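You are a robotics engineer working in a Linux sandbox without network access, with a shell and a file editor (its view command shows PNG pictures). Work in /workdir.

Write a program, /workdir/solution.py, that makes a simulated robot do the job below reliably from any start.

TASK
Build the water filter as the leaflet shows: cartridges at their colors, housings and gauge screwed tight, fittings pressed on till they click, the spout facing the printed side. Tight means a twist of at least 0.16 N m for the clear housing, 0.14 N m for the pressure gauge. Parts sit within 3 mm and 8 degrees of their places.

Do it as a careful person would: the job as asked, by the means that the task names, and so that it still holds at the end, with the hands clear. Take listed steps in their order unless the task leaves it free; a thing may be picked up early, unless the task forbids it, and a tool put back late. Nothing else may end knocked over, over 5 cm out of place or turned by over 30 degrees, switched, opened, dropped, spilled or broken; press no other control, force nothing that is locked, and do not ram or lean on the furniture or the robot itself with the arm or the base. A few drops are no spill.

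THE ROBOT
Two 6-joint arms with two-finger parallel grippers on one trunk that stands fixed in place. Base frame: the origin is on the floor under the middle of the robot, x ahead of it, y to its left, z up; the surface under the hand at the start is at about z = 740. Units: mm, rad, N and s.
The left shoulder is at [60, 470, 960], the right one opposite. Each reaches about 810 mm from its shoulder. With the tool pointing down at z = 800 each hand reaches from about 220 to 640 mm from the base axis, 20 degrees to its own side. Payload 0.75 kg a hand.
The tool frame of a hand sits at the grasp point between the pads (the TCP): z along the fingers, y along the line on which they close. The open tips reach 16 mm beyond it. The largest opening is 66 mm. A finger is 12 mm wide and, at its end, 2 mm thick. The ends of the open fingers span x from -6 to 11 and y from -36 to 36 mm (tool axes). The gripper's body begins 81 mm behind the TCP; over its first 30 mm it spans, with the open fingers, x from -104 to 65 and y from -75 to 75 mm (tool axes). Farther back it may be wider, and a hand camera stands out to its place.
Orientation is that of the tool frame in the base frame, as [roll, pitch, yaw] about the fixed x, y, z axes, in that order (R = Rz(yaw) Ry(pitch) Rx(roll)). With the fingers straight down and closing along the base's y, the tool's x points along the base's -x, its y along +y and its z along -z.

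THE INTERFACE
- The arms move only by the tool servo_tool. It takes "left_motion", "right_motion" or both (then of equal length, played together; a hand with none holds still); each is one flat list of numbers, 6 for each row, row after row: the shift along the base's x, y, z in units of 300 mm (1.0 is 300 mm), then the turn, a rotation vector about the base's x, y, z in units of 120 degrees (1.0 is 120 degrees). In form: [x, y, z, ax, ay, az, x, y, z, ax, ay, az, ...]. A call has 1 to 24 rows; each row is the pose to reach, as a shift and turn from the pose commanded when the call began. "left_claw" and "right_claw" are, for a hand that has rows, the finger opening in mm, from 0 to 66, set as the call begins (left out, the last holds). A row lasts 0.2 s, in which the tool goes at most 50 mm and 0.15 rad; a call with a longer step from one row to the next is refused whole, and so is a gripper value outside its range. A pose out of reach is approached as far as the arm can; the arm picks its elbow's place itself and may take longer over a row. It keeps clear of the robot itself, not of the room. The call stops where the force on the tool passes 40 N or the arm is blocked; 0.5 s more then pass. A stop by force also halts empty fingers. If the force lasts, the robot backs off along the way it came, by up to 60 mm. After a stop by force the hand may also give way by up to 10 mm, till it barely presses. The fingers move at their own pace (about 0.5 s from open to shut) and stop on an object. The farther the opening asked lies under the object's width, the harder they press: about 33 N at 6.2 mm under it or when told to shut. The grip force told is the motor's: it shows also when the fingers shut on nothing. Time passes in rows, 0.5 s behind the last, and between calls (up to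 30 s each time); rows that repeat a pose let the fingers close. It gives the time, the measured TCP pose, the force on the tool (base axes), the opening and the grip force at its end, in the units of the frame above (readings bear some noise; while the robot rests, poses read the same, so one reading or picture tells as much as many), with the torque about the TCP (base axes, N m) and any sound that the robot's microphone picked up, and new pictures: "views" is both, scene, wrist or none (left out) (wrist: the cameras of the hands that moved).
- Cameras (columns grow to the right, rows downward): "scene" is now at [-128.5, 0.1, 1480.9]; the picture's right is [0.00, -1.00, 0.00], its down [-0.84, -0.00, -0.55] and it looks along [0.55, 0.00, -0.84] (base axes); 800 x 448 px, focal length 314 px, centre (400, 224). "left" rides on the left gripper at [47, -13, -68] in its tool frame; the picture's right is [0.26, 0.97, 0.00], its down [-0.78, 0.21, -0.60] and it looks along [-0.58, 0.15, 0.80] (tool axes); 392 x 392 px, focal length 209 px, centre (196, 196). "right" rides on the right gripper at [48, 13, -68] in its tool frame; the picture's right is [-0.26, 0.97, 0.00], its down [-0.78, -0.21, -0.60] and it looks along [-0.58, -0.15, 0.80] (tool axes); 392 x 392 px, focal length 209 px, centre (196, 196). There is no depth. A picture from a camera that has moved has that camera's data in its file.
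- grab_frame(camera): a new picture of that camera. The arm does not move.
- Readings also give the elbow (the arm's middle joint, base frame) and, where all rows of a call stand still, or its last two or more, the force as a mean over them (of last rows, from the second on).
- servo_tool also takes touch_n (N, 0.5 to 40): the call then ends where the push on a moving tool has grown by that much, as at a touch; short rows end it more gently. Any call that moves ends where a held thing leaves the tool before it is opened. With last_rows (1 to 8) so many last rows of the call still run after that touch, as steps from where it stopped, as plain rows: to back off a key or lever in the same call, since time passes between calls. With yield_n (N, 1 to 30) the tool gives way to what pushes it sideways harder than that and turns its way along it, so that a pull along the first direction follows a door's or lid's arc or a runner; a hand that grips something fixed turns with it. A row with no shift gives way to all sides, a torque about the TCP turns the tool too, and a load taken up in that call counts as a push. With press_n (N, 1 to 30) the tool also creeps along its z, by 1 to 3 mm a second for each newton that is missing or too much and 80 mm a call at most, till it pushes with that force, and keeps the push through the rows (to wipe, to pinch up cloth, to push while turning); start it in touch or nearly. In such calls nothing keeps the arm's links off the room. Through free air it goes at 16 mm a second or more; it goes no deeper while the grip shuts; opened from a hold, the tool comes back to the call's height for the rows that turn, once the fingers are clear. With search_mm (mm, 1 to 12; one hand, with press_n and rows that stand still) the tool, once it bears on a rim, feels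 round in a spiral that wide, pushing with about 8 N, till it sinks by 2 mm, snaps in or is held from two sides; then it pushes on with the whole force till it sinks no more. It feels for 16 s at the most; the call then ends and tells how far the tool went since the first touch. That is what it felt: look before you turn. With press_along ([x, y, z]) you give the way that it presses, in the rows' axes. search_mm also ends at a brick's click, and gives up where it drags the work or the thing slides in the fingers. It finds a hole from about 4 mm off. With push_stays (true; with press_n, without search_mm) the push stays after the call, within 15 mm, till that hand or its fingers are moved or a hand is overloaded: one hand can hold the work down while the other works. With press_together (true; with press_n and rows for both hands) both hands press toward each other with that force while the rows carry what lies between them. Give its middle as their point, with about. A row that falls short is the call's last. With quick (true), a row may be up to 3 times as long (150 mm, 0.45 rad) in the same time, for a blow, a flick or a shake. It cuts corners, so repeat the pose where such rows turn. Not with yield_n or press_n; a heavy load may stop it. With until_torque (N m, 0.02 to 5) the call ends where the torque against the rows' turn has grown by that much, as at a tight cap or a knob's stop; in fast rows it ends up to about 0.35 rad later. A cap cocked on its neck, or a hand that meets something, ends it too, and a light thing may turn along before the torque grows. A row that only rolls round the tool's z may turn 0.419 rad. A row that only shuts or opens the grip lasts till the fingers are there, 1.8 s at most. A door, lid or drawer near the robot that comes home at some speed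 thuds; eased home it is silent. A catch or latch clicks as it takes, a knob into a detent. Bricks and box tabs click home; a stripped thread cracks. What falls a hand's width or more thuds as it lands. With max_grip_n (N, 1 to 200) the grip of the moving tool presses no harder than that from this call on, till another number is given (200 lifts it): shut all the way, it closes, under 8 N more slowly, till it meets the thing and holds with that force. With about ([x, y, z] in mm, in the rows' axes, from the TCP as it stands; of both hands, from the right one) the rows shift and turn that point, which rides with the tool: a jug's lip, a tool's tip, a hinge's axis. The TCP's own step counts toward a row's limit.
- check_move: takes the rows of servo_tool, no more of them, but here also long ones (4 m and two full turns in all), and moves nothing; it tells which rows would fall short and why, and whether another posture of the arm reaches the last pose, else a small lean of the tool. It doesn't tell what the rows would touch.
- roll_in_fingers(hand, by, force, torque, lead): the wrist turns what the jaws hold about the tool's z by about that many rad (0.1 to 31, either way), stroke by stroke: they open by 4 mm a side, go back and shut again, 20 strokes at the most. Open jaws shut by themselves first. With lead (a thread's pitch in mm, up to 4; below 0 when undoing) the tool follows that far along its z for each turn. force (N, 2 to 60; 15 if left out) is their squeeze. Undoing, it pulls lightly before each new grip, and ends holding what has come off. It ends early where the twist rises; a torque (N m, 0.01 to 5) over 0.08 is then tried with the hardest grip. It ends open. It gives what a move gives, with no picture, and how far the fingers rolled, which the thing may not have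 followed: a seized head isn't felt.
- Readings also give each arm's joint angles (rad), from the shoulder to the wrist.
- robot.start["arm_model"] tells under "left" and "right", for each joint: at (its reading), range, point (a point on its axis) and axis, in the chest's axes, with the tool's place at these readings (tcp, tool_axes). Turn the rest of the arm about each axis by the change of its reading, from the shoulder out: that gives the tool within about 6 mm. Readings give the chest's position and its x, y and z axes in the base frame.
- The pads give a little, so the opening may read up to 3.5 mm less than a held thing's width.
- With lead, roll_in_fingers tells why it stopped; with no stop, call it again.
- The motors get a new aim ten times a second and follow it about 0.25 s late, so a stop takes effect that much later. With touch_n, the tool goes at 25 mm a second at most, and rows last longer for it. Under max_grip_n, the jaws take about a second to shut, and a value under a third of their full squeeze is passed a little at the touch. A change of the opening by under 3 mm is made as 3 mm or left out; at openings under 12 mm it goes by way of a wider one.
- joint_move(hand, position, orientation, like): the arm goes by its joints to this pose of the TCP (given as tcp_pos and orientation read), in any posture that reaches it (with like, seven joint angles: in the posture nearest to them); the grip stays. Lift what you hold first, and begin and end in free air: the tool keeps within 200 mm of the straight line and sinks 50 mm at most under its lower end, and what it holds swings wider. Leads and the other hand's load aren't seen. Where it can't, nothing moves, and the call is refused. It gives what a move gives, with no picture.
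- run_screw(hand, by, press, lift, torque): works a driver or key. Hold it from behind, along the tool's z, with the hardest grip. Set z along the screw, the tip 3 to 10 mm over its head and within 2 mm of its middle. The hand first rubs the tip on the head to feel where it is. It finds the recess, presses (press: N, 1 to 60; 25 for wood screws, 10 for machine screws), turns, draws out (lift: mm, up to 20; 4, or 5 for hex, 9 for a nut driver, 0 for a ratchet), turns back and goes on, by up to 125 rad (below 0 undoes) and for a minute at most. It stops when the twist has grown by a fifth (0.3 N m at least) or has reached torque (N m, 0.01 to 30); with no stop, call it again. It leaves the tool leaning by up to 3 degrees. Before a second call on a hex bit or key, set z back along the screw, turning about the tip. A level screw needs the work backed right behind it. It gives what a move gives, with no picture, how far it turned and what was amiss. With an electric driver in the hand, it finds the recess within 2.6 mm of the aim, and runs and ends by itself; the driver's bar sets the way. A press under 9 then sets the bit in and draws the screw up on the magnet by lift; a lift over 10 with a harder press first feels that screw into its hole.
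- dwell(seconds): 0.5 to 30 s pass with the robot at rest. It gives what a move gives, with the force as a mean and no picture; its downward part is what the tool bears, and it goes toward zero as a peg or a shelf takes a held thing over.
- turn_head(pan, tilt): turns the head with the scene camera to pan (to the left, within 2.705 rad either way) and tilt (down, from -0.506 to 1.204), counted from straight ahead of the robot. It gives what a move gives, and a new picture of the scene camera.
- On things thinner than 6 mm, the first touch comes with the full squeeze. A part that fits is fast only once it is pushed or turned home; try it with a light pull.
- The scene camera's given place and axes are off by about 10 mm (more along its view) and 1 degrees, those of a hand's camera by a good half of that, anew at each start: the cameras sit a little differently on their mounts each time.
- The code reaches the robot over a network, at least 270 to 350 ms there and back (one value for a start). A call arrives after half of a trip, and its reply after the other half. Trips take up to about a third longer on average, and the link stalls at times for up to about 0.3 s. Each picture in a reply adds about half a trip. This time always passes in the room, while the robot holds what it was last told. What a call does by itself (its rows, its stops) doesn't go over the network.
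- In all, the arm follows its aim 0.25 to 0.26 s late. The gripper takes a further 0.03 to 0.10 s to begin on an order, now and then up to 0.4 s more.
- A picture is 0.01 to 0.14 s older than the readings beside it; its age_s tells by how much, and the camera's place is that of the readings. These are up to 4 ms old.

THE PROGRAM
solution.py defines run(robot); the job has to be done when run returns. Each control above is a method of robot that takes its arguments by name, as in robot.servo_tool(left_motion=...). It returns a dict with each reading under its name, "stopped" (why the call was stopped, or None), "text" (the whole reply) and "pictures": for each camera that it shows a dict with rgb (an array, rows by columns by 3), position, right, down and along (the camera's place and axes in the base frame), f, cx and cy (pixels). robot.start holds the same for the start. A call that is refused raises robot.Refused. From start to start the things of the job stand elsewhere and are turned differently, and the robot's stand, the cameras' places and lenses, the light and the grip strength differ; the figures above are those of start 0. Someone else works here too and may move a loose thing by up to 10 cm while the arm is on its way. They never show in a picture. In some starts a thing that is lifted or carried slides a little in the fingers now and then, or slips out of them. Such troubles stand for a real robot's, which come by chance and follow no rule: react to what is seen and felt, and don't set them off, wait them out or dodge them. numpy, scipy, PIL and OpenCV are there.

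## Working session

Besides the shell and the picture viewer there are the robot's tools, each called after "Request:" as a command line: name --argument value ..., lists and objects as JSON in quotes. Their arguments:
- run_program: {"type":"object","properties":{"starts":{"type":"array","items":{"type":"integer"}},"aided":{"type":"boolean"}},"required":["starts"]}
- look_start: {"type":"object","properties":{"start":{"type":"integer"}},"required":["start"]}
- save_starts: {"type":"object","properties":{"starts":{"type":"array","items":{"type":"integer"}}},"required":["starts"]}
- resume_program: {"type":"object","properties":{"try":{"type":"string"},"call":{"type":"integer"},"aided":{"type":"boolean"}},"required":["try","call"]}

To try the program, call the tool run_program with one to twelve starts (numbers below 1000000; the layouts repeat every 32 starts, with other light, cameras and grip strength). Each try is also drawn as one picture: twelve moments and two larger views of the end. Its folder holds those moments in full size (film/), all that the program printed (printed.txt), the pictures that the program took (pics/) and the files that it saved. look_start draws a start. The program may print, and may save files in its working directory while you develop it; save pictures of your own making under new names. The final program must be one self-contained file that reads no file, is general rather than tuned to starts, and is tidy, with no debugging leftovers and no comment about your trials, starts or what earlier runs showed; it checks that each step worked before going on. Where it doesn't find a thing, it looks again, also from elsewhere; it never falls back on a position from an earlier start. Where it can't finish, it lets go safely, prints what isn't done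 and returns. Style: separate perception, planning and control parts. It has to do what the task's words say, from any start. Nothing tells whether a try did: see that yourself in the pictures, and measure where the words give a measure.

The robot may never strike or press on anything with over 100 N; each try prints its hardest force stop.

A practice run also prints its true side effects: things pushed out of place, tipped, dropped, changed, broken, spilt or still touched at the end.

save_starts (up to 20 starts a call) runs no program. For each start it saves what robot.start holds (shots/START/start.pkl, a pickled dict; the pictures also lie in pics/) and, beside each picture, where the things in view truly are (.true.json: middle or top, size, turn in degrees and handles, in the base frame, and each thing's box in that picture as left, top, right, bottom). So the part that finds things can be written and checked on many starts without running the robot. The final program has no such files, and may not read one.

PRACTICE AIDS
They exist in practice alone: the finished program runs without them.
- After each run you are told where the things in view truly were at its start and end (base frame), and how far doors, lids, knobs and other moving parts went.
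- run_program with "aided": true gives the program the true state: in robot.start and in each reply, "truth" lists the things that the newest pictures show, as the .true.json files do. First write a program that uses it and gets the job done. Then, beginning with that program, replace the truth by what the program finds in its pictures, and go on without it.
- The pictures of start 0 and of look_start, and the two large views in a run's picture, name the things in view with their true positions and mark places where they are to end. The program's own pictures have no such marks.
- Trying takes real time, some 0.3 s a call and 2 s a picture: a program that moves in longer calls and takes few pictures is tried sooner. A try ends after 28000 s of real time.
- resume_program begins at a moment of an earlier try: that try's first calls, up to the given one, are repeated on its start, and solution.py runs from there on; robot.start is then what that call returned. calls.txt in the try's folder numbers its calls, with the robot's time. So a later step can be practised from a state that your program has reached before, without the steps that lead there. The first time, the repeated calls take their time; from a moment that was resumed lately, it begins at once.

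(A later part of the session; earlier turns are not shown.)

```bash
cd /workdir; wc -l src/*.py; cat src/50_job.py
```

```text
   115 src/00_geometry.py
   147 src/10_models.py
   192 src/12_parts.py
   353 src/20_view.py
    91 src/22_calibration.py
   310 src/24_world.py
   148 src/30_space.py
   355 src/32_planner.py
   279 src/40_control.py
   543 src/50_job.py
  2533 total


# ============================================================================================= job

PARKED = {hand: solve_arm(rot_z(side * 50 * DEG) @ pose(280, 0, 130) @ rot_y(np.pi)) for hand, side in zip(HANDS, (1, -1))}
SCREW_TORQUE = 0.36
# How deep a part has to be on before it is let go (mm), and how hard it is pushed to get there (N).
ENGAGEMENT = {SEAL: (12, 4), CAP: (2, 4), GAUGE: (4.5, 8), HOUSING: (98, 6), **{kind: (10, 6) for kind in CARTRIDGES}}
SCREW_GRIPS = {GAUGE: (PLATE_TOP + 37, 52.0), HOUSING: (PLATE_TOP + 125, MAX_OPENING)}


@dataclass
class Load:
    """A part in a hand, with its pose in the tool frame."""
    arm: Arm
    thing: Thing
    grasp: Grasp
    held: np.ndarray

    @property
    def pose(self):
        return self.arm.tool @ self.held

    @property
    def mouth(self):
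        return self.held[:3, 3]

    def tool_for(self, part_pose):
        return part_pose @ inverse(self.held)

    def is_held(self):
        return -0.25 * self.grasp.width - 2 < self.arm.width - self.grasp.width < 4 and self.arm.width > 2.5


class Job:
    """Surveys the table, brings the base within reach and works through the leaflet, checking each step."""

    def __init__(self, robot):
        self.link = Link(robot)
        self.world = World(robot.start)
        self.planner = Planner(self.world)
        self.arms = {hand: Arm(self.link, hand, self.world.calibration) for hand in HANDS}
        self.places = leaflet_steps()

    def run(self):
        if self.persist(self.survey, 3):
            self.persist(self.position_base, 5)
            for place in self.places:
                self.link.clicked = False
                if not self.persist(lambda: self.advance(place), 10) and place.part is None:
                    break
        self.recover()
        left = [str(place) for place in self.places if not place.done]
        print('Not done, or not surely: ' + ', '.join(left) if left else 'The filter is built.')

    def persist(self, step, mishaps):
        """Repeats a step until it tells that its aim is reached; False if that fails too often."""
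        self.planner.restlessness = 0.0
        for _ in range(mishaps + 14):
            try:
                if step():
                    return True
            except TROUBLES as mishap:
                print('Mishap:', mishap)
                self.planner.restlessness += 0.5
                self.recover()
                mishaps -= 1
                if not mishaps:
                    break
        return False

    def recover(self):
        """Lets go, draws both hands back and parks them."""
        for arm in self.arms.values():
            try:
                if not self.is_parked(arm):
                    arm.relax()
                    arm.open(min(arm.width + 12, MAX_OPENING))
                    arm.line(backed(arm.tool, 30))
            except TROUBLES as mishap:
                print('Could not draw back:', mishap)
            try:
                self.park(arm)
            except TROUBLES as mishap:
                print('Could not park:', mishap)

    # ---- getting about and looking

    def travel(self, arm, goal, opening=None, load=None):
        """Moves over everything to a posture, empty (setting the opening) or with a load."""
        if load is None:
            way = self.planner.route(arm.hand, arm.q, goal, self.planner.relief(), max(opening or 0, arm.width))
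        else:
            way = self.planner.route(arm.hand, arm.q, goal, self.planner.relief(load.thing), arm.width,
                                     carry(load.held, load.thing.kind.skin))
        if way is None:
            raise Mishap('there is no free way')
        arm.follow(way, claw=opening)

    @staticmethod
    def is_parked(arm):
        return np.abs(arm.q - PARKED[arm.hand]).max() < 0.1

    def park(self, arm):
        if not self.is_parked(arm):
            self.travel(arm, PARKED[arm.hand])
            arm.resync()

    def use(self, hand):
        """The arm of this hand, once the other is out of its way."""
        self.park(self.arms[HANDS[hand == HANDS[0]]])
        return self.arms[hand]

    def look(self, arm):
        return self.world.view(arm.photograph(), arm.hand)

    def look_from(self, hand, q):
        self.travel(self.use(hand), q, MAX_OPENING)
        return self.look(self.arms[hand])

    def views_of(self, point, distance, slant=0.0, count=1):
        """Pictures of a point from different sides; each is taken when it is asked for."""
        return (self.look_from(*outlook) for outlook in self.planner.outlooks(point, distance, slant, count))

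    def look_at_base(self, arm):
        view = self.look(arm)
        if not self.world.find_base(view):
            raise Mishap('the base is not where it was')
        return view

    def overview(self):
        for arm in self.arms.values():
            self.park(arm)
        view = self.world.view(self.link.overview(), 'scene')
        self.world.find_base(view)
        self.world.review(view)
        return view

    def survey(self):
        """Finds furniture, base and parts, and calibrates both arms by looking at the base."""
        world = self.world
        for arm in self.arms.values():
            self.park(arm)
        overview = self.link.overview()
        world.find_furniture(world.view(overview, 'scene'))
        if not world.find_base(world.view(overview, 'scene')):
            raise Mishap('the base is not in sight')
        world.review(world.view(overview, 'scene'))
        readings = {hand: [] for hand in HANDS}
        for hand in HANDS:
            for q in self.planner.calibration_postures(hand, self.planner.relief(), 6):
                self.travel(self.use(hand), q, MAX_OPENING)
                readings[hand].append(self.arms[hand].photograph())
        if min(world.calibrate(overview, readings).values()) < 4:
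            raise Mishap('too few good views of the base')
        for thing in world.loose():
            thing.pose = None
        world.find_furniture(world.view(overview, 'scene'))
        world.review(world.view(overview, 'scene'))
        for hand in HANDS:
            for reading in readings[hand]:
                world.inspect(world.view(reading, hand))
        return True

    def take_stock(self):
        """Checks where all loose parts are. While one is missing, the hands' cameras search the table, then the base."""
        world, overview = self.world, self.overview()
        self.confirm(overview)
        for side, (x, y) in product((1, -1), ((620, 380), (620, 110), (330, 110), (330, 380))):
            for view in self.views_of(np.array([x, side * y, TABLE_Z]), 320) if world.missing() else []:
                world.inspect(view)
                world.discover(view, (x, side * y), 260)
                self.confirm()
        for x in (-100, 0, 100):
            if world.missing() and world.tumbled:
                point = carry(world.base.pose, (x, 0, BOSS_TOP))
                views = list(filter(world.find_base, self.views_of(point, 250, 25 * DEG, 2)))
                for thing in world.missing() if len(views) > 1 else []:
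                    world.identify(views, thing, point)
        if world.missing():
            world.refuted.clear()
            world.tumbled = True

    def confirm(self, overview=None):
        """Looks closely at each part that has only been guessed; for a wrong guess the overview may offer another."""
        world = self.world
        for _ in range(3 + len(world.doubtful())):
            for thing in world.doubtful()[:1]:
                if not self.examine(thing):
                    world.disprove(thing)
                    if overview:
                        world.discover(overview, *WORK_AREA)
        for thing in world.doubtful():
            thing.pose = None

    def examine(self, thing):
        """Looks down on a part, from two sides if it may lie askew; tells whether it is there."""
        world, point = self.world, carry(thing.pose, thing.kind.middle)
        views = list(self.views_of(point, 260, 15 * DEG * world.tumbled, 1 + world.tumbled))
        if len(views) > 1:
            return world.identify(views, thing, point)
        if not views or not world.refine(views[0], thing, UNCONFIRMED):
            return False
        world.inspect(views[0])
        return True

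    # ---- picking and putting

    def plan(self, things, place, clearing):
        """The part that is easiest to move, and its move."""
        postures = {hand: arm.q for hand, arm in self.arms.items()}
        moves = [(thing, self.planner.transfer(thing, place, postures, clearing)) for thing in things]
        return min([item for item in moves if item[1] is not None], key=lambda item: item[1].cost, default=(None, None))

    def scout(self, thing, move):
        """Looks at a part from near where the hand is to take it; failing that, from above."""
        world = self.world
        lookout = self.planner.lookout(move.hand, thing.pose @ move.turn @ move.grasp.tool, thing)
        if lookout is not None:
            view = self.look_from(move.hand, lookout)
            if world.refine(view, thing, thing.doubt) or world.refine(view, thing, 60):
                return world.inspect(view)
        if not self.examine(thing):
            thing.pose = None
            raise Mishap(f'the {thing.kind.name} is not where it was')

    def close_on(self, arm, T, grasp):
        """Goes in from hovering and grips."""
        arm.settle(raised(backed(T, HOVER), 4), PAD, 1.0, 4)
        arm.line(raised(T, 4), 6)
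        if arm.glide(T, PAD) > 2.5:
            raise Mishap('the fingers met something')
        arm.settle(T, PAD, 0.9, 3)
        arm.grip(grasp.force)

    def pick(self, thing, move):
        arm, grasp, before = self.use(move.hand), move.grasp, thing.pose
        self.travel(arm, arm.posture(raised(backed(before @ move.turn @ grasp.tool, HOVER), 4)), grasp.opening)
        if not self.world.refine(self.look(arm), thing, 5) or (np.abs(between(before, thing.pose)) > np.repeat((12, 0.25), 3)).any():
            thing.doubt = UNCONFIRMED
            raise Mishap(f'the {thing.kind.name} is not where it was')
        T = thing.pose @ move.turn @ grasp.tool
        self.close_on(arm, T, grasp)
        off = between(arm.tool @ pose(*PAD), T @ pose(*PAD)) * (1, 0, 1, 0, 1, not thing.kind.round)
        load = Load(arm, thing, grasp, pose(*PAD) @ twist(off) @ pose(*-PAD) @ inverse(grasp.tool))
        if not load.is_held():
            thing.doubt = UNCONFIRMED
            raise Mishap(f'the fingers missed the {thing.kind.name}')
        return load

    def check_load(self, load, view):
        """Makes sure that the part is still held, and measures how it sits in the fingers if the view shows that."""
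        if not load.is_held():
            raise Mishap(f'the {load.thing.kind.name} slipped away')
        load.thing.pose = load.pose
        fit = self.world.measure_held(view, load.thing, load.arm.tool @ pose(*PAD))
        if fit is not None:
            load.thing.pose, load.held = fit.pose, inverse(load.arm.tool) @ fit.pose

    def put_down(self, load, target, rest):
        arm, thing = load.arm, load.thing
        self.travel(arm, arm.posture(raised(load.tool_for(target), 20)), load=load)
        self.check_load(load, self.look(arm))
        T = load.tool_for(target)
        arm.line(raised(T, 6), 5)
        arm.settle(raised(T, 6), PAD, 1.2, 4)
        arm.glide(raised(T, -2), PAD, 2.5, 3)
        spot = load.pose @ inverse(thing.kind.rests[rest])
        thing.pose, thing.rest, thing.doubt = on_table(*spot[:2, 3], heading(spot)) @ thing.kind.rests[rest], rest, 5.0
        self.let_go(arm, load.grasp.opening)

    @staticmethod
    def let_go(arm, opening):
        arm.relax()
        arm.open(opening)
        arm.line(backed(arm.tool, HOVER), 8)

    def shift(self, things, place, clearing=None, depth=2):
        """Moves one of the parts one step toward its place, or else something that keeps the hands from them."""
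        thing, move = self.plan(things, place, clearing)
        if move is not None:
            self.scout(thing, move)
            thing, move = self.plan([thing], place, clearing)
        if move is None:
            for thing in things if depth else []:
                obstacle, base = self.planner.obstacle(thing), clearing.base if clearing else self.world.base.pose
                if obstacle is not None:
                    area = [(drum(170, 0, 1, 'mask'), thing.spot)] + (clearing.pieces if clearing else built(base, self.places))
                    return self.shift([obstacle], self.place_of(obstacle), Clearing(area, base), depth - 1)
            raise Mishap(f'no hand can take the {place.kind.name}')
        load = self.pick(thing, move)
        try:
            if move.rest is None:
                self.insert(load, place, inverse(self.world.base.pose @ place.mount(place.release)) @ move.target)
            else:
                self.put_down(load, move.target, move.rest)
        except TROUBLES:
            if thing.mount is None:
                self.get_rid_of(load)
            raise

    def get_rid_of(self, load):
        """After a mishap, puts down what the hand still holds; a part that is not put down has to be looked for."""
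        arm, thing = load.arm, load.thing
        for _ in range(3):
            refuge = load.is_held() and self.planner.refuge(arm.hand, arm.q, thing, load.held, load.grasp.opening)
            try:
                if refuge:
                    return self.put_down(load, *refuge)
            except TROUBLES as mishap:
                print('Mishap:', mishap)
                self.planner.restlessness += 0.5
        thing.pose, self.world.tumbled = None, True

    # ---- the base

    def position_base(self):
        """Drags the base to where the hands can work on it and makes room around it; tells whether all stands well."""
        self.take_stock()
        drags = ((way, blockers, self.planner.base_grasp(way, blockers)) for way, blockers in self.planner.base_drags(self.places))
        way, blockers, hold = next((drag for drag in drags if drag[2] is not None), ([self.world.base.pose], [], None))
        blockers += self.planner.hemmed_in(way[-1], self.places)
        if blockers:
            area = [(BASE.solids[0], T) for T in way] + built(way[-1], self.places)
            self.shift(blockers[:1], self.place_of(blockers[0]), Clearing(area, way[-1]))
        elif hold is not None:
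            self.drag(way, *hold)
        return hold is None and not blockers

    def place_of(self, thing):
        return next(place for place in self.places if place.kind is thing.kind and place.part is None)

    def drag(self, way, hand, grasp):
        world, arm = self.world, self.use(hand)
        self.travel(arm, arm.posture(raised(backed(world.base.pose @ grasp.tool, HOVER), 4)), MAX_OPENING)
        self.look_at_base(arm)
        if length(between(way[0], world.base.pose)[:2]) > 10:
            raise Mishap('the base is not where it was')
        self.close_on(arm, world.base.pose @ grasp.tool, grasp)
        held = inverse(arm.tool) @ world.base.pose
        if abs(arm.width - grasp.width) > 5:
            raise Mishap('the fingers missed the base')
        try:
            arm.haul([blend(A, B, share) @ inverse(held) for A, B in zip(way, way[1:]) for share in (0.5, 1)])
        finally:
            world.move_base(8, 5, arm.tool @ held)
        self.let_go(arm, MAX_OPENING)

    # ---- building

    def advance(self, place):
        """Does the next thing that the place needs; tells whether it is done."""
        place.fixed |= place.fixing == 'press' and self.link.clicked
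        if place.part is None:
            self.fetch(place)
        elif not place.seen:
            self.verify(place)
        elif place.fixing == 'press':
            self.press_with_fingertips(place)
        else:
            self.screw(place)
        return place.done

    def fetch(self, place):
        """Moves a part toward its place; one that is caught askew comes first."""
        self.take_stock()
        things = self.world.loose(place.kind)
        if not things:
            raise Mishap(f'no {place.kind.name} is in sight')
        self.shift([thing for thing in things if thing.rest is None] or things, place)

    def opening_of(self, place, view=None):
        """The pose of a part that just meets its place; a cartridge that it goes over is measured first."""
        T = self.world.base.pose @ place.mount(place.entry)
        if place.kind in (CAP, HOUSING):
            under = next(other.part for other in self.places if other.xy == place.xy and other.kind in CARTRIDGES)
            if view is not None and place.kind is CAP:
                self.world.measure(view, under, spread((0.3, 0.3, 0.3), (1, 1, 0.01)))
            T[:2, 3] = carry(under.pose, (0, 0, under.kind.height))[:2]
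        return T

    def insert(self, load, place, turn):
        """Brings the part onto its port or post, presses a fitting on, and lets go."""
        arm = load.arm
        self.travel(arm, arm.posture(raised(load.tool_for(self.opening_of(place) @ turn), 15)), load=load)
        for offset in ((0, 0), (0, 0), (0, 0), (1.5, 0), (-1.5, 0), (0, 1.5), (0, -1.5)):
            T = pose(*offset) @ load.tool_for(self.opening_of(place, self.look_with(load)) @ turn)
            if length(arm.error(T, load.mouth)[:2]) > 12:
                self.travel(arm, arm.posture(raised(T, 15)), load=load)
            elif self.engage(load, place, turn, T):
                break
        else:
            raise Mishap(f'the {place} does not go on')
        place.part, load.thing.mount = load.thing, place.seat
        self.world.move_base(0, 0)
        if place.kind is SPOUT:
            self.true_up(load, place)
        if place.fixing == 'press':
            self.press(arm, load.mouth, 30, 32)
        self.let_go(arm, load.grasp.opening)

    def true_up(self, load, place):
        """The hand's camera can't see how the spout is turned in the fingers: lets go, looks, grips it again and turns it."""
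        world, arm, grasp, thing = self.world, load.arm, load.grasp, load.thing
        for _ in range(4):
            self.let_go(arm, grasp.opening)
            if not world.measure(self.look_at_base(arm), thing, spread((0.6, 0.6, 0.6), (1, 1, 7))):
                raise Mishap(f'the {place} does not stand on its port')
            error = between(thing.mount, place.seat)[5]
            self.close_on(arm, world.base.pose @ place.seat @ rot_z(-error) @ grasp.tool, grasp)
            arm.settle(arm.tool @ inverse(grasp.tool) @ rot_z(error) @ grasp.tool, load.mouth, 0.4, 5)
            if abs(error) < 2.5 * DEG or self.link.clicked:
                return

    def engage(self, load, place, turn, T):
        """Lowers the part, which meets its place with the tool at T. If it does not go on, lifts it and gives False."""
        arm, (depth, push) = load.arm, ENGAGEMENT.get(place.kind, (6, 9))
        arm.line(raised(T, 12), 5)
        arm.settle(raised(T, 12), load.mouth, 1.5, 3)
        if arm.enter(T, load.mouth, 4, push) < 2:
            if place.release < place.entry - 4:
                T = load.tool_for(self.world.base.pose @ place.mount(place.release) @ turn)
                arm.glide(T, load.mouth, 5 if place.kind is HOUSING else 3, push)
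            if self.link.clicked:
                return True
            self.look_with(load)
            if load.pose[2, 3] < TABLE_Z + place.entry - depth:
                return True
        arm.line(raised(arm.tool, max(0, place.entry + TABLE_Z + 15 - load.pose[2, 3])), 6)
        return False

    def look_with(self, load):
        """Measures the base, and the part in the hand."""
        load.thing.pose = load.pose
        view = self.look_at_base(load.arm)
        self.check_load(load, view)
        return view

    def verify(self, place):
        """Makes sure by sight that the part sits on its place. If it is seen askew or elsewhere, it is loose again."""
        world, thing, views = self.world, place.part, []
        at_hand = [self.look(arm) for arm in self.arms.values() if not self.is_parked(arm)]
        point = carry(world.base.pose @ place.seat, thing.kind.middle)
        for view in filter(world.find_base, chain(at_hand, self.views_of(point, 200, 35 * DEG, 2))):
            place.seen = world.sits(view, place)
            if place.seen:
                return
            views.append(view)
        if len(views) > 1 and not place.fixed:
            thing.pose, thing.mount, world.tumbled = None, None, True
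            if not world.caught(views[-2:], place):
                self.take_stock()
            if thing.pose is not None:
                place.part = None
        if place.part is not None:
            thing.pose, thing.mount = world.base.pose @ place.seat, place.seat
        raise Mishap(f'the {place} does not sit well')

    def press(self, arm, point, most, most_read=np.inf):
        """Pushes down ever harder until it clicks, or the hand slides. A leaning hand pushes a little along itself."""
        q, start = arm.q, arm.tool
        for force in np.arange(6, most + 1, 3):
            if self.link.clicked or length(arm.error(start, point)[:3]) > 8 or length(arm.read('ft_force')) > most_read:
                break
            try:
                arm.send([arm.strain(q, force * np.r_[0.4 * start[:2, 2], -1], point)] * 2)
            except Overload:
                break

    def press_with_fingertips(self, place):
        thing, (tools, opening) = place.part, pushes_of(place.kind)
        found = self.planner.best_pose(thing.pose @ tools, opening, self.planner.relief(thing), lean_weight=3.0)
        if found is None:
            raise Mishap(f'no hand reaches the {place}')
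        arm, relative = self.use(found[0]), inverse(self.world.base.pose) @ found[1]
        self.travel(arm, arm.posture(raised(backed(found[1], HOVER), 8)), opening)
        self.look_at_base(arm)
        T = self.world.base.pose @ relative
        arm.settle(raised(backed(T, HOVER), 8), FINGERTIP, 1.0, 4)
        arm.line(raised(T, 8), 6)
        place.seen = False
        arm.enter(T, FINGERTIP, 6, 4)
        arm.grip(200)
        self.press(arm, FINGERTIP, 39)
        arm.relax()
        arm.open(opening)
        arm.line(raised(arm.tool, 4))
        arm.line(backed(arm.tool, HOVER), 8)
        if not self.link.clicked:
            raise Mishap(f'the {place} does not click')

    def screw(self, place):
        """Turns the part on, stroke by stroke, until it is tight."""
        world, thing = self.world, place.part
        height, opening = SCREW_GRIPS[thing.kind]
        found = self.planner.screwing(carry(world.base.pose, (*place.xy, height)), opening, self.planner.relief(thing))
        if found is None:
            raise Mishap(f'no hand can turn the {place}')
        arm, first, last = self.use(found[0]), *found[1:]

        def stance(z, roll):
            return np.r_[arm.posture(pose(*carry(world.base.pose, (*place.xy, z))) @ rot_y(np.pi))[:5], roll]

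        def bear_down(force):
            arm.send([arm.strain(stance(arm.tool[2, 3] - TABLE_Z, arm.q[5]), (0, 0, -force), TCP)])

        self.travel(arm, stance(height + HOVER, first), opening)
        self.look_at_base(arm)
        T = world.calibration.tool(arm.hand, stance(height, first))
        arm.settle(raised(T, HOVER), TCP, 1.0, 4)
        place.seen = False
        arm.line(T, 6)
        for _ in range(int(5.5 * 2 * np.pi / (last - first)) + 2):
            arm.settle(T, TCP)
            arm.grip(20)
            if abs(arm.width - 2 * thing.kind.radius) > 5:
                raise Mishap(f'the fingers missed the {place}')
            while arm.q[5] < last - 0.1:
                bear_down(3)
                if not arm.roll(min(60 * DEG, last - arm.q[5]), 0.15, until_torque=0.15):
                    bear_down(8)
                    place.fixed = self.tighten(arm)
                    if place.fixed:
                        arm.open(opening)
                        arm.line(raised(T @ rot_z(arm.q[5] - first), HOVER), 8)
                        return
            arm.relax()
            arm.open(opening)
            arm.roll(first - arm.command[5], 0.39)
        raise Mishap(f'the {place} does not get tight')

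    @staticmethod
    def tighten(arm):
        """Raises the twist well over what counts as tight; False if the part just turns on."""
        start = arm.q[5]
        arm.grip(200)
        while arm.twisting() < SCREW_TORQUE and arm.q[5] < min(start + 20 * DEG, JOINT_HIGH[5] - 4 * DEG):
            arm.roll((SCREW_TORQUE - arm.twisting()) / STIFFNESS[5] + 0.4 * DEG, 0.02)
        return arm.twisting() > 0.75 * SCREW_TORQUE


def run(robot):
    Job(robot).run()
```

```bash
cd /workdir; cat src/24_world.py src/40_control.py
```

```text
UNCONFIRMED = 25.0
WORK_AREA = (500, 50), 700
SLIPS = [(pivot, sag) for sag in (0, 6) for pivot in (0, 6, -6, 14, -14, 24, -24, 36, -36)]


class World:
    """What is known of the table and the things on it."""

    def __init__(self, start):
        self.calibration = Calibration(start)
        self.table = Thing(TABLE)
        self.leaflet = Thing(LEAFLET)
        self.base = Thing(BASE)
        self.parts = [Thing(kind) for kind in PARTS]
        self.refuted = []
        self.tumbled = False
        self.wood = {}

    def loose(self, kind=None):
        return [thing for thing in self.parts if thing.mount is None and thing.pose is not None and kind in (None, thing.kind)]

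    def missing(self, kind=None):
        return [thing for thing in self.parts if thing.pose is None and kind in (None, thing.kind)]

    def doubtful(self):
        return [thing for thing in self.loose() if thing.doubt >= UNCONFIRMED]

    def pieces(self, without=()):
        things = [self.base, self.leaflet, *self.parts]
        return [piece for thing in things if thing.pose is not None and thing not in without for piece in thing.pieces]

    def lies_on_table(self, points, margin):
        return (np.abs(carry(inverse(self.table.pose), points)[..., :2]) < TABLE.vertices.max(0)[:2] - margin).all(-1)

    def view(self, reading, camera):
        """The picture of a reading, with the camera's true pose and the table's colour in it."""
        picture, screens = reading['pictures'][camera], [(PLATFORM, np.eye(4))]
        if camera in HANDS:
            q = joint_reading(reading, camera)
            screens += [(solid, self.calibration.tool(camera, q)) for solid in finger_solids(reading[camera + '_gripper_width'])]
            view = View(picture, lambda: self.calibration.camera(camera, q), screens)
        else:
            view = View(picture, lambda: self.calibration.scene_camera(picture), screens)
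        view.ignore(view.mask(screens, 2))
        top = self.table.pieces if self.table.pose is not None else [(box((350, 700), (-450, 450), (-1, 0), 'wood'), on_table(0, 0))]
        bare = view.mask(top) & ~view.mask(screens + self.pieces(), 4)
        if bare.sum() > 15000 or camera not in self.wood:
            self.wood[camera] = np.median(view.colours[bare if bare.any() else view.cover > 0], 0)
        view.wood = self.wood[camera]
        return view

    # ---- furniture, base and calibration

    def find_furniture(self, view):
        """Finds the leaflet and the table in an overview."""
        flat = spread((40, 40, 0.1), (0.01, 0.01, 5))
        found = view.search(LEAFLET, (730, 50), 300, yaws=np.arange(-40, 41, 4) * DEG)
        self.leaflet.pose = view.fit(LEAFLET.solids, found[0][2], flat).pose
        _, spot = max((view.slide(TABLE, 0, on_table(610, 0, yaw), 50) for yaw in np.arange(-20, 21, 2) * DEG),
                      key=lambda item: item[0])
        self.table.pose = view.fit(TABLE.solids, spot, flat, self.leaflet.pieces + view.screens,
                                   reaches=(24, 16, 10, 5, 3)).pose

    def move_base(self, shift, turn, spot=None):
        """The base may have moved by about that much (mm, degrees), maybe to a known spot."""
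        self.calibration.loosen_base(shift, turn, spot)
        self.base.pose = self.calibration.base
        for thing in self.parts:
            if thing.mount is not None:
                thing.pose = self.base.pose @ thing.mount

    def observe_base(self, view, least_share, **options):
        fit = self.calibration.observe(view, BASE.solids, lambda: inverse(view.locate()) @ self.calibration.base,
                                       spread(0.3, 0.1), least_share, others=self.pieces([self.base]) + view.screens, **options)
        self.move_base(0, 0)
        return fit is not None

    def search_base(self, view, centre, radius, yaws=None):
        """The spot at which the base, with what is built on it, fits the picture best."""
        mounted = [solid.moved(thing.mount) for thing in self.parts if thing.mount is not None for solid in thing.kind.solids]
        built = Kind(BASE.name, BASE.solids + mounted, round=False)
        spots = [spot @ turn for _, _, spot in view.search(built, centre, radius, yaws=yaws)[:4]
                 for turn in [np.eye(4)] + [rot_z(np.pi)] * (yaws is None)]
        fits = [view.fit(built.solids, spot, spread((10, 10, 3), (1, 1, 4)), view.screens) for spot in spots]
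        best = max(fits, key=lambda fit: fit.share, default=None)
        return None if best is None else on_table(*best.pose[:2, 3], heading(best.pose))

    def find_base(self, view):
        """Measures the base where it is believed to be; failing that, searches the picture for it."""
        if self.base.pose is not None:
            self.move_base(1, 0.4)
            if self.observe_base(view, 0.7, tries=3):
                return True
        before = self.calibration.state.copy(), self.calibration.covariance.copy()
        spot = self.search_base(view, (450, 50) if self.base.pose is None else self.base.pose[:2, 3], 200)
        if spot is None:
            return False
        self.move_base(10, 4, spot)
        if self.observe_base(view, 0.6, tries=3):
            return True
        self.calibration.state, self.calibration.covariance = before
        self.move_base(0, 0)
        return False

    def calibrate(self, overview, readings):
        """Learns the errors of arms and cameras from an overview and each hand's pictures; tells how many were of use."""
        calibration, used = self.calibration, {}
        for rough in (True, False):
            calibration.forget()
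            self.observe_base(self.view(overview, 'scene'), 0.6)
            for hand, series in readings.items():
                view = self.view(series[0], hand)
                view.image = np.mean([self.view(reading, hand).image for reading in series], 0)
                calibration.observe(view, finger_solids(series[0][hand + '_gripper_width']),
                                    lambda: inverse(calibration.mount(hand)), spread(0.1, 0.15), 0.6,
                                    reaches=(20, 14, 10, 6, 4, 2.5), tries=12, enough=0.95)
            for hand, series in readings.items():
                used[hand] = 0
                for reading in series:
                    view = self.view(reading, hand)
                    found = view.search(BASE, self.base.pose[:2, 3], 50,
                                        yaws=heading(self.base.pose) + np.array([-5, 0, 5]) * DEG) if rough else []
                    used[hand] += self.observe_base(view, 0.78, start=found[0][2] if found else None, tries=8,
                                                    reaches=(14, 10, 6, 4, 2.5) if rough else (5, 3, 2))
        return used

    # ---- parts

    def may_lie(self, kind, point):
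        """Whether such a part may be at this point: on the table, within reach, not under the leaflet, not disproved."""
        x, y, _ = carry(inverse(self.leaflet.pose), point)
        return (self.lies_on_table(point, 5) and (x < 15 or abs(y) > 205)
                and min(length(point[:2] - shoulder[:2, 3]) for shoulder in SHOULDER.values()) < 790
                and not any(kind is other and length(point[:2] - xy) < 25 for other, xy in self.refuted))

    def discover(self, view, centre, radius):
        """Looks for the parts whose places are not known, among the pixels that nothing else explains."""
        cover = view.cover.copy()
        view.ignore(view.mask(self.pieces(), 1))
        for least in (0.62, 0.45, 0.33):
            for kind in dict.fromkeys(thing.kind for thing in self.missing()):
                for thing in self.missing(kind):
                    found = view.search(kind, centre, radius, None, self.tumbled, lambda point: self.may_lie(kind, point))
                    if not found or found[0][0] < least:
                        break
                    _, thing.rest, spot = found[0]
                    thing.pose, thing.doubt = spot @ kind.rests[thing.rest], UNCONFIRMED
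                    view.ignore(view.mask(thing.pieces, 1))
        view.restore(cover)

    def disprove(self, thing):
        """The part is not where it was believed to be."""
        if thing.doubt >= UNCONFIRMED:
            self.refuted.append((thing.kind, thing.spot[:2, 3]))
        thing.pose = None

    def exposure(self, view, thing):
        """The share of the thing that the view should show."""
        points = carry(thing.pose, thing.kind.vertices[::7] * 0.9 + 0.1 * thing.kind.vertices.mean(0))
        pieces = [(solid, view.local(T)) for solid, T in thing.pieces + view.screens + self.pieces([thing])]
        pixels = view.pixel(points)
        return np.mean(view.contains(pixels, 3) & (view.first_hits(pieces, pixels) < len(thing.pieces)))

    def review(self, view):
        """Checks in an overview that the loose parts are still in their places, and looks for those that are not."""
        gone = [thing for thing in self.loose() if thing.rest is not None and self.exposure(view, thing) > 0.8
                and view.slide(thing.kind, thing.rest, thing.spot, 4)[0] < thing.kind.least_score(thing.rest)
                and self.fit_resting(view, thing, thing.rest, thing.spot).share < thing.kind.least_share + 0.2]
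        for thing in gone:
            thing.pose = None
        self.discover(view, *WORK_AREA)

    def inspect(self, view, reach=380):
        """Measures the loose parts that a hand's camera sees well and that are not known as exactly yet."""
        for thing in self.loose():
            distance = length(view.camera[:3, 3] - thing.pose[:3, 3])
            if distance < min(reach, 120 * thing.doubt) and self.exposure(view, thing) > 0.8:
                self.refine(view, thing, thing.doubt)

    def right_end(self, view, thing, T):
        """1 if the end that faces the camera looks as it should with the part at T, -1 if like the other one, else 0."""
        kind, sight = thing.kind, carry(inverse(T), view.camera[:3, 3])
        if not (self.tumbled and kind.hollow) or abs(sight[2]) < 0.4 * length(sight):
            return 0
        angles, z = np.linspace(0, 2 * np.pi, 16, endpoint=False), kind.solids[0].vertices[:, 2].max() * (sight[2] > 0)
        pixels = view.pixel(carry(T, [(r * np.cos(a), r * np.sin(a), z) for r in kind.hollow[:2] for a in angles]))
        pieces = [(solid, view.local(place)) for solid, place in [(kind.solids[0], T)] + self.pieces([thing]) + view.screens]
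        seen = (view.contains(pixels) & (view.first_hits(pieces, pixels) == 0)).reshape(2, -1).all(0)
        if seen.sum() < 6:
            return 0
        first, second = view.colours[tuple(np.rint(pixels).clip(0, view.size - 1).astype(int).T[::-1])][:, 0].reshape(2, -1)
        return 1 if (np.mean((second - first)[seen]) > kind.hollow[2]) == (sight[2] < 0) else -1

    def fit(self, views, thing, solids, expected, covariance, **options):
        others = self.pieces([thing])
        return fit_outline([(view, others + view.screens) for view in views], solids, expected, covariance, **options)

    def fit_resting(self, view, thing, rest, spot):
        """The spot of a thing that rests on the table, by its outline."""
        resting = thing.kind.rests[rest]
        turns = len(thing.kind.yaws(resting)) > 1
        return self.fit([view], thing, [solid.moved(resting) for solid in thing.kind.look(rest)], spot,
                        spread((5, 5, 0.3), (0.3, 0.3, 12 if turns else 0.01)), tries=2)

    def refine(self, view, thing, radius):
        """Finds the thing near where it is believed to be and measures it; the poorer its colours, the plainer its outline."""
        if thing.rest is None:
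            return self.measure(view, thing, spread(1.5, 3))
        kind, cover = thing.kind, view.cover.copy()
        view.ignore(view.mask([(solid, T) for solid, T in self.pieces([thing])
                               if length(carry(T, solid.vertices.mean(0))[:2] - thing.spot[:2, 3]) > 10], 1))
        score, spot = view.slide(kind, thing.rest, thing.spot, 4)
        found = [(score, thing.rest, spot)]
        if radius >= UNCONFIRMED:
            found = view.search(kind, thing.spot[:2, 3], radius, tumbled=self.tumbled)[:6]
        found = [item for item in found if item[0] > max(kind.least_score(item[1]), found[0][0] - 0.12)]
        view.restore(cover)
        fits = [(score, rest, self.fit_resting(view, thing, rest, spot))
                for score, rest, spot in found + [(score, thing.rest, thing.spot)]]
        fits = [(score + fit.share - 0.05 * (rest != thing.rest), rest, fit.pose) for score, rest, fit in fits if fit.points >= 12
                and fit.share >= kind.least_share + np.clip(kind.least_score(rest) - score, -0.12, 0.12)]
        if not fits:
            return False
        _, rest, spot = max(fits, key=lambda item: item[0])
        if self.right_end(view, thing, spot @ kind.rests[rest]) < 0:
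            rest, spot = (2, 1, 0)[rest], spot @ rot_z(np.pi)
            spot = self.fit_resting(view, thing, rest, spot).pose
        thing.pose, thing.rest = on_table(*spot[:2, 3], heading(spot)) @ kind.rests[rest], rest
        thing.doubt = length(view.camera[:3, 3] - spot[:3, 3]) / 150
        return True

    def askew(self, views, thing, point, seeds=()):
        """The best fit of a part that lies anyhow near a point or near one of the seed poses."""
        kind, dice = thing.kind, np.random.default_rng(0)
        solids, centred = kind.look(not seeds), pose(*-kind.middle)
        for view in views:
            view.discount(self.pieces([thing]))
        turns = [rot_z(yaw) @ rest for rest in kind.rests for yaw in kind.yaws(rest)[::1 + (kind.height > 50)]]
        turns = [frame(turn[:3, :3], point) for turn in turns] + [pose(*point) @ twist(np.r_[0, 0, 0, turn])
                                                                  for turn in dice.normal(0, 1.3, (40, 3))]
        guesses = [match_in_space(views, solids, turn @ centred, kind.middle, 70) for turn in turns]
        for blur in (18, 12, 7):
            guesses = sorted(guesses, key=lambda item: -item[0])[:8]
            guesses += [match_in_space(views, solids, T @ pose(*kind.middle) @ twist(np.r_[0, 0, 0, turn]) @ centred, kind.middle, 12)
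                        for _, T in guesses for turn in dice.normal(0, blur * DEG, (5, 3))]
        for view in views:
            view.restore(view.cover)
        doubt = covariance_at(centred, spread(4, (12, 12, 0.01 if kind.round else 12)))
        fits = [self.fit(views, thing, solids, T, doubt)
                for T in [T for _, T in sorted(guesses, key=lambda item: -item[0])[:10]] + list(seeds)]
        fits = [fit for fit in fits if carry(fit.pose, kind.vertices)[:, 2].min() > TABLE_Z - 3]
        return max(fits, key=lambda fit: fit.share * min(1, fit.points / 40), default=Fit(None, None, 0.0, 0))

    def identify(self, views, thing, point, seeds=()):
        """Finds a tumbled part near a point: resting on the table if that explains all views, or else askew."""
< truncated lines 258-286 >
... 0.6, 2), (2, 2, 0.01 if thing.kind.round else 5))):
            return False
        error, play = between(place.seat, thing.mount), place.fixing and not place.fixed
        low, high = (PLATE_TOP - place.lodge - 4, 5) if play else (-2.5, 2.5)
        return length(error[:2]) < 2.5 and low < error[2] < high and length(error[3:]) < 7 * DEG

    def caught(self, views, place):
        """Looks for a part that hangs too high or askew on its place, or lies beside it."""
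        seeds = [self.base.pose @ place.mount(z) @ twist(np.r_[0, 0, 0, tilt, 0] * DEG)
                 for z in np.arange(place.entry + 2, place.lodge, -8) for tilt in ((0, 0), (14, 0), (-14, 0), (0, 14), (0, -14))]
        return self.identify(views, place.part, carry(self.base.pose @ place.seat, place.kind.middle), seeds)

    def measure_held(self, view, thing, pads):
        """The pose of a part in the fingers; that it slid or pivoted is believed only if that fits clearly better."""
        held, solids = inverse(pads) @ thing.pose, thing.kind.solids
        best = self.fit([view], thing, solids, thing.pose, covariance_at(held, spread((0.8, 0.3, 0.8), (0.5, 0.7, 1))))
        to_beat, points = best.share + 0.1, 0.9 * best.points
        for pivot, sag in SLIPS:
            if to_beat > 0.97:
                break
            fit = self.fit([view], thing, solids, raised(pads, -sag) @ rot_y(pivot * DEG) @ held,
                           covariance_at(held, spread((2, 0.3, 2.5), (0.7, 4, 2))), reaches=(12, 8, 5, 3, 2.5))
            if fit.share > to_beat and fit.points > points:
                best, to_beat, points = fit, fit.share + 0.02, 0.9 * fit.points
        return best if best.share >= thing.kind.least_share and best.points >= 12 else None


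# ========================================================================================= control

class Mishap(Exception):
    """A step did not go as it should."""


class Overload(Mishap):
    """The robot stopped at its force limit; in a stretched arm, friction makes up most of that force."""


TROUBLES = Mishap, ValueError, RuntimeError, cv2.error


class Link:
    """The connection to the robot, its newest reading, and whether a click was heard."""

    def __init__(self, robot):
        self.robot, self.reading, self.clicked = robot, robot.start, False

    def call(self, control, **arguments):
        try:
            self.reading = getattr(self.robot, control)(**arguments)
        except self.robot.Refused as refusal:
            raise Mishap(f'{control} was refused: {refusal}')
        self.clicked |= any(word in str(self.reading.get('heard', '')) for word in ('snap', 'click'))
        return self.reading

    def overview(self):
        return self.call('turn_head', pan=0.0, tilt=0.87)


STIFFNESS = np.array([43, 265, 227, 10.4, 37.1, 10.4])
EVERY_JOINT = np.ones(6)


class Arm:
    """One soft arm. A joint moves only once its command is beyond the edge of a band of friction around it.

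    Poses are true tool poses; `point` is the point of the tool frame that has to be exact.
    """

    def __init__(self, link, hand, calibration):
        self.link, self.hand, self.calibration = link, hand, calibration
        self.bias, self.drag = np.zeros((2, 6)), 5.0
        self.resync()

    def read(self, name):
        return self.link.reading[f'{self.hand}_{name}']

    @property
    def q(self):
        return joint_reading(self.link.reading, self.hand)

    @property
    def tool(self):
        return self.calibration.tool(self.hand, self.q)

    @property
    def width(self):
        return self.read('gripper_width')

    def posture(self, T):
        q = self.calibration.joints(self.hand, T)
        if not ((q > JOINT_LOW) & (q < JOINT_HIGH)).all():
            raise Mishap('a pose is out of reach')
        return q

    def error(self, T, point):
        tool = self.tool
        return np.r_[carry(T, point) - carry(tool, point), rotation_vector(T @ inverse(tool))]

    def edge(self, q, direction):
        """How far the commands lead the joints when these just slide in the given directions (0: rest mid-band)."""
        weight = gravity_torques(q)
        middle = weight * (0, -0.16, -0.09, -0.56, -0.3, 0) + (0, -0.17, 0, 0, 0, 0)
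        half = np.array([0.16, 0.5 + 0.08 * abs(weight[1]), 0.44, 0.15, 0.22, 0.21])
        return (middle + direction * half) * DEG + self.bias[0] * (1 - direction) / 2 + self.bias[1] * (1 + direction) / 2

    def bearing(self):
        """The upward force on the tool, from the torque of the shoulder, less that joint's friction on the way down."""
        axes, origins, frames = joint_axes(self.q)
        return -axes[1] @ np.cross(origins[3], self.read('ft_force')) / length(frames[-1][:2, 3]) - self.drag

    # ---- commands

    def resync(self):
        """Makes the robot's commanded pose a known one, at which the arm rests."""
        self.command = self.q + self.edge(self.q, 0 * EVERY_JOINT)
        T = SHOULDER[self.hand] @ forward(self.command)
        self.link.call('joint_move', hand=self.hand, position=T[:3, 3].tolist(),
                       orientation=Rotation.from_matrix(T[:3, :3]).as_euler('xyz').tolist(),
                       like=np.insert(self.command * JOINT_SIGN[self.hand], 2, 0).tolist())

    @staticmethod
    def subdivide(commands):
        """The rows that lead through the commands without a step that is too long."""
        rows = []
        for start, end in zip(commands, commands[1:]):
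            most_turn, count = (0.4 if np.allclose(start[:5], end[:5], 0, 1e-9) else 0.14), 1
            while True:
                poses = forward(np.linspace(start, end, count + 1))
                steps = np.array([between(A, B) for A, B in zip(poses, poses[1:])])
                excess = max(length(steps[:, :3]).max() / 45, length(steps[:, 3:]).max() / most_turn,
                             np.abs(end - start).max() / count / 0.4)
                if excess <= 1:
                    break
                count = int(count * excess) + 1
            rows += list(np.linspace(start, end, count + 1)[1:])
        return rows

    def send(self, commands, claw=None, **options):
        """Plays joint commands. False if a torque limit ended them."""
        rows = self.subdivide([self.command, *commands])
        if claw is not None:
            options[self.hand + '_claw'] = float(claw)
        while rows:
            count, start = len(rows) if len(rows) <= 24 else 18, forward(self.command)
            motion = [np.r_[(T - start)[:3, 3] / 300, rotation_vector(T @ inverse(start)) / (120 * DEG)]
                      for T in forward(rows[:count])]
            reading = self.link.call('servo_tool', **{self.hand + '_motion': np.ravel(motion).tolist()}, **options)
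            self.command, rows = rows[count - 1], rows[count:]
            if reading['stopped'] or 'out of reach' in reading['text']:
                miss = between(forward(self.command), forward(self.q))
                self.resync()
                if 'the torque grew' in str(reading['stopped']):
                    return False
                if 'passed its limit' in str(reading['stopped']):
                    raise Overload(reading['stopped'])
                if reading['stopped'] or length(miss[:3]) > 20 or length(miss[3:]) > 0.2:
                    raise Mishap(reading['stopped'] or 'a pose is out of reach')
        return True

    def follow(self, postures, **options):
        """Goes through free air by way of these postures, and learns about friction from where it ends."""
        start = self.q
        steps = np.diff([start, *postures], axis=0)
        commands = [q + self.edge(q, (step / max(0.04 * np.abs(step).max(), 0.02 * DEG)).clip(-1, 1))
                    for q, step in zip(postures, steps)]
        self.send(commands + commands[-1:], **options)
        last, direction = steps[-1], np.sign(steps[-1])
        miss = self.command - self.q - self.edge(self.q, direction)
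        sliding = np.abs(last) > max(0.15 * DEG, 0.04 * np.abs(last).max())
        for joint in np.flatnonzero(sliding & (np.abs(miss) < 0.6 * DEG)):
            self.bias[int(last[joint] > 0), joint] += 0.15 * miss[joint]
        self.bias = self.bias.clip(-0.35 * DEG, 0.35 * DEG)
        if last[1] > 0.2 * DEG and self.q[1] - start[1] > DEG:
            self.drag += 0.3 * self.bearing()

    def line(self, T, step=12.0, **options):
        start = self.tool
        change = between(start, T)
        count = int(max(length(change[:3]) / step, length(change[3:]) / 0.12)) + 1
        self.follow([self.posture(blend(start, T, share)) for share in np.linspace(0, 1, count + 1)[1:]], **options)

    def relax(self):
        self.send([self.q + self.edge(self.q, 0 * EVERY_JOINT)])

    def photograph(self):
        self.send([self.command], views='wrist')
        return self.link.reading

    def grip(self, force):
        self.send([self.command] * (4 if force > 100 else 8 if force > 8 else 14), claw=0, max_grip_n=force)

    def open(self, opening):
        self.send([self.command] * 3, claw=opening, max_grip_n=200)

    def roll(self, angle, pace, **options):
        count = int(abs(angle) / pace) + 1
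        return self.send(self.command + np.outer(np.linspace(0, angle, count + 1)[1:], np.eye(6)[5]), **options)

    def strain(self, q, force, point):
        """The command at which the tool, standing at q, presses with the force.

        The elbow rests mid-band, as its friction would read as a large force.
        """
        lead = jacobian(q, point)[:3].T @ force / 1000 / STIFFNESS
        return q + self.edge(q, (lead / (0.3 * DEG)).clip(-1, 1) * (1, 1, 0, 1, 1, 1)) + lead

    def twisting(self):
        """The torque (N m) with which the wrist's last joint pulls beyond its friction."""
        return STIFFNESS[5] * (self.command - self.q - self.edge(self.q, EVERY_JOINT))[5]

    # ---- fine motion

    def correction(self, J, wanted, reluctance, joints):
        """The joint motion that gives the wanted one, preferring joints that are about to slide, and the lead it needs."""
        q, count = self.q, len(joints)
        lead = self.command - q
        slack = np.r_[(self.edge(q, EVERY_JOINT) - lead)[joints], (lead - self.edge(q, -EVERY_JOINT))[joints]].clip(0)
        penalty = np.diag(1 / np.tile(reluctance, 2) / DEG + slack / (0.37 * DEG) ** 2)
        both = nnls(np.vstack([np.hstack([J, -J]), penalty]), np.r_[wanted, np.zeros(2 * count)], maxiter=500)[0]
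        motion = both[:count] - both[count:]
        lead = np.where(motion > 0, slack[:count], -slack[count:]) * np.where(np.abs(motion) > 0.3 * DEG, 1, 0.7)
        return np.where(np.abs(motion) > 0.02 * DEG, 0.8 * motion + lead, 0)

    def nudge(self, T, point):
        weights = 1 / np.array([0.3, 0.3, 0.7, 0.5 * DEG, 0.5 * DEG, 0.7 * DEG])
        self.send([self.command + self.correction(jacobian(self.q, point) * weights[:, None], self.error(T, point) * weights,
                                                  np.full(6, 1.5), np.arange(6))])

    def settle(self, T, point, tolerance=0.7, tries=8):
        for _ in range(tries):
            if length(self.error(T, point) / (1, 1, 2, 1.7 * DEG, 1.7 * DEG, 2.5 * DEG)) < tolerance:
                break
            self.nudge(T, point)

    def glide(self, T, point, step=3.0, limit=4.0):
        """Creeps straight down to T until it meets something; gives the height that is left."""
        left = -self.error(T, point)[2]
        for _ in range(12 + int(left)):
            if left < 0.6:
                break
            self.nudge(raised(T, max(0, left - step)), point)
            before, left = left, -self.error(T, point)[2]
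            if before - left < 0.3 * min(step, before) and self.bearing() > limit:
                break
        return left

    def line_up(self, T, point):
        """Sets all joints but the shoulder so that the shoulder alone will bring the tool down to T."""
        weights, others = 1 / np.array([0.2, 0.2, 0.6 * DEG, 0.6 * DEG, DEG]), np.array([0, 2, 3, 4, 5])
        for _ in range(14):
            q = self.q
            resting = (q + self.edge(q, 0 * EVERY_JOINT))[2]
            for _ in range(3):
                q[1] += (carry(T, point) - carry(self.calibration.tool(self.hand, q), point))[2] / jacobian(q, point)[2, 1]
            tool, J, command = self.calibration.tool(self.hand, q), jacobian(q, point), self.command.copy()
            error = np.r_[(carry(T, point) - carry(tool, point))[:2], rotation_vector(T @ inverse(tool))]
            if length(error[:2]) > 0.4 or length(error[2:4]) > 1.2 * DEG:
                J = np.delete(J - np.outer(J[:, 1], J[2] / J[2, 1]), 2, 0)[:, others]
                command[others] += self.correction(J * weights[:, None], error * weights, (0.7, 0.4, 1.5, 1.5, 1.5), others)
            elif abs(command[2] - resting) < 0.15 * DEG:
                break
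            if command[2] == self.command[2]:
                command[2] = resting
            self.send([command])

    def sink(self, T, point, step=2.0, limit=4.0):
        """Lowers the tool by the shoulder alone to the height of T, until it meets something; gives the height left."""
        left = -self.error(T, point)[2]
        for _ in range(30):
            if left < 0.5:
                break
            q, command = self.q, self.command.copy()
            command[1] = max(command[1], (q + self.edge(q, EVERY_JOINT))[1] - 0.1 * DEG)
            command[1] -= min(left, step) / jacobian(q, point)[2, 1]
            self.send([command])
            before, left = left, -self.error(T, point)[2]
            if before - left < 0.3 * min(step, before) and self.bearing() > limit:
                break
        return left

    def enter(self, T, point, depth, limit):
        """Passes through T, exactly just below it, and goes on down by `depth`; gives the depth that is left."""
        self.line(raised(T, 5), 5)
        self.line_up(raised(T, -1), point)
        return self.sink(raised(T, -depth), point, limit=limit)

    def haul(self, poses):
        """Pulls something heavy along the tool poses, taking most of its weight off the table meanwhile."""
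        start, lift, stops = self.tool, jacobian(self.q, PAD)[:3].T @ (0, 0, 5) / 1000 / STIFFNESS, 0
        lead = lift
        for T in raised(np.array([start, start, *poses, poses[-1]]), 2):
            q = self.posture(T)
            command = q + self.edge(q, ((q - self.q) / (0.3 * DEG)).clip(-1, 1)) + lead
            try:
                self.send(np.linspace(self.command, command, 4 + int(abs(q - self.q)[2] / (0.7 * DEG)))[1:])
                lead = (lead + 0.5 * (q - self.q)).clip(-HAUL_TORQUES / STIFFNESS, HAUL_TORQUES / STIFFNESS)
            except Overload:
                lead, stops = lift, stops + 1
                if stops > 3:
                    raise
        self.line(poses[-1])


HAUL_TORQUES = np.array([5, 4, 3, 1.5, 2, 1])
```

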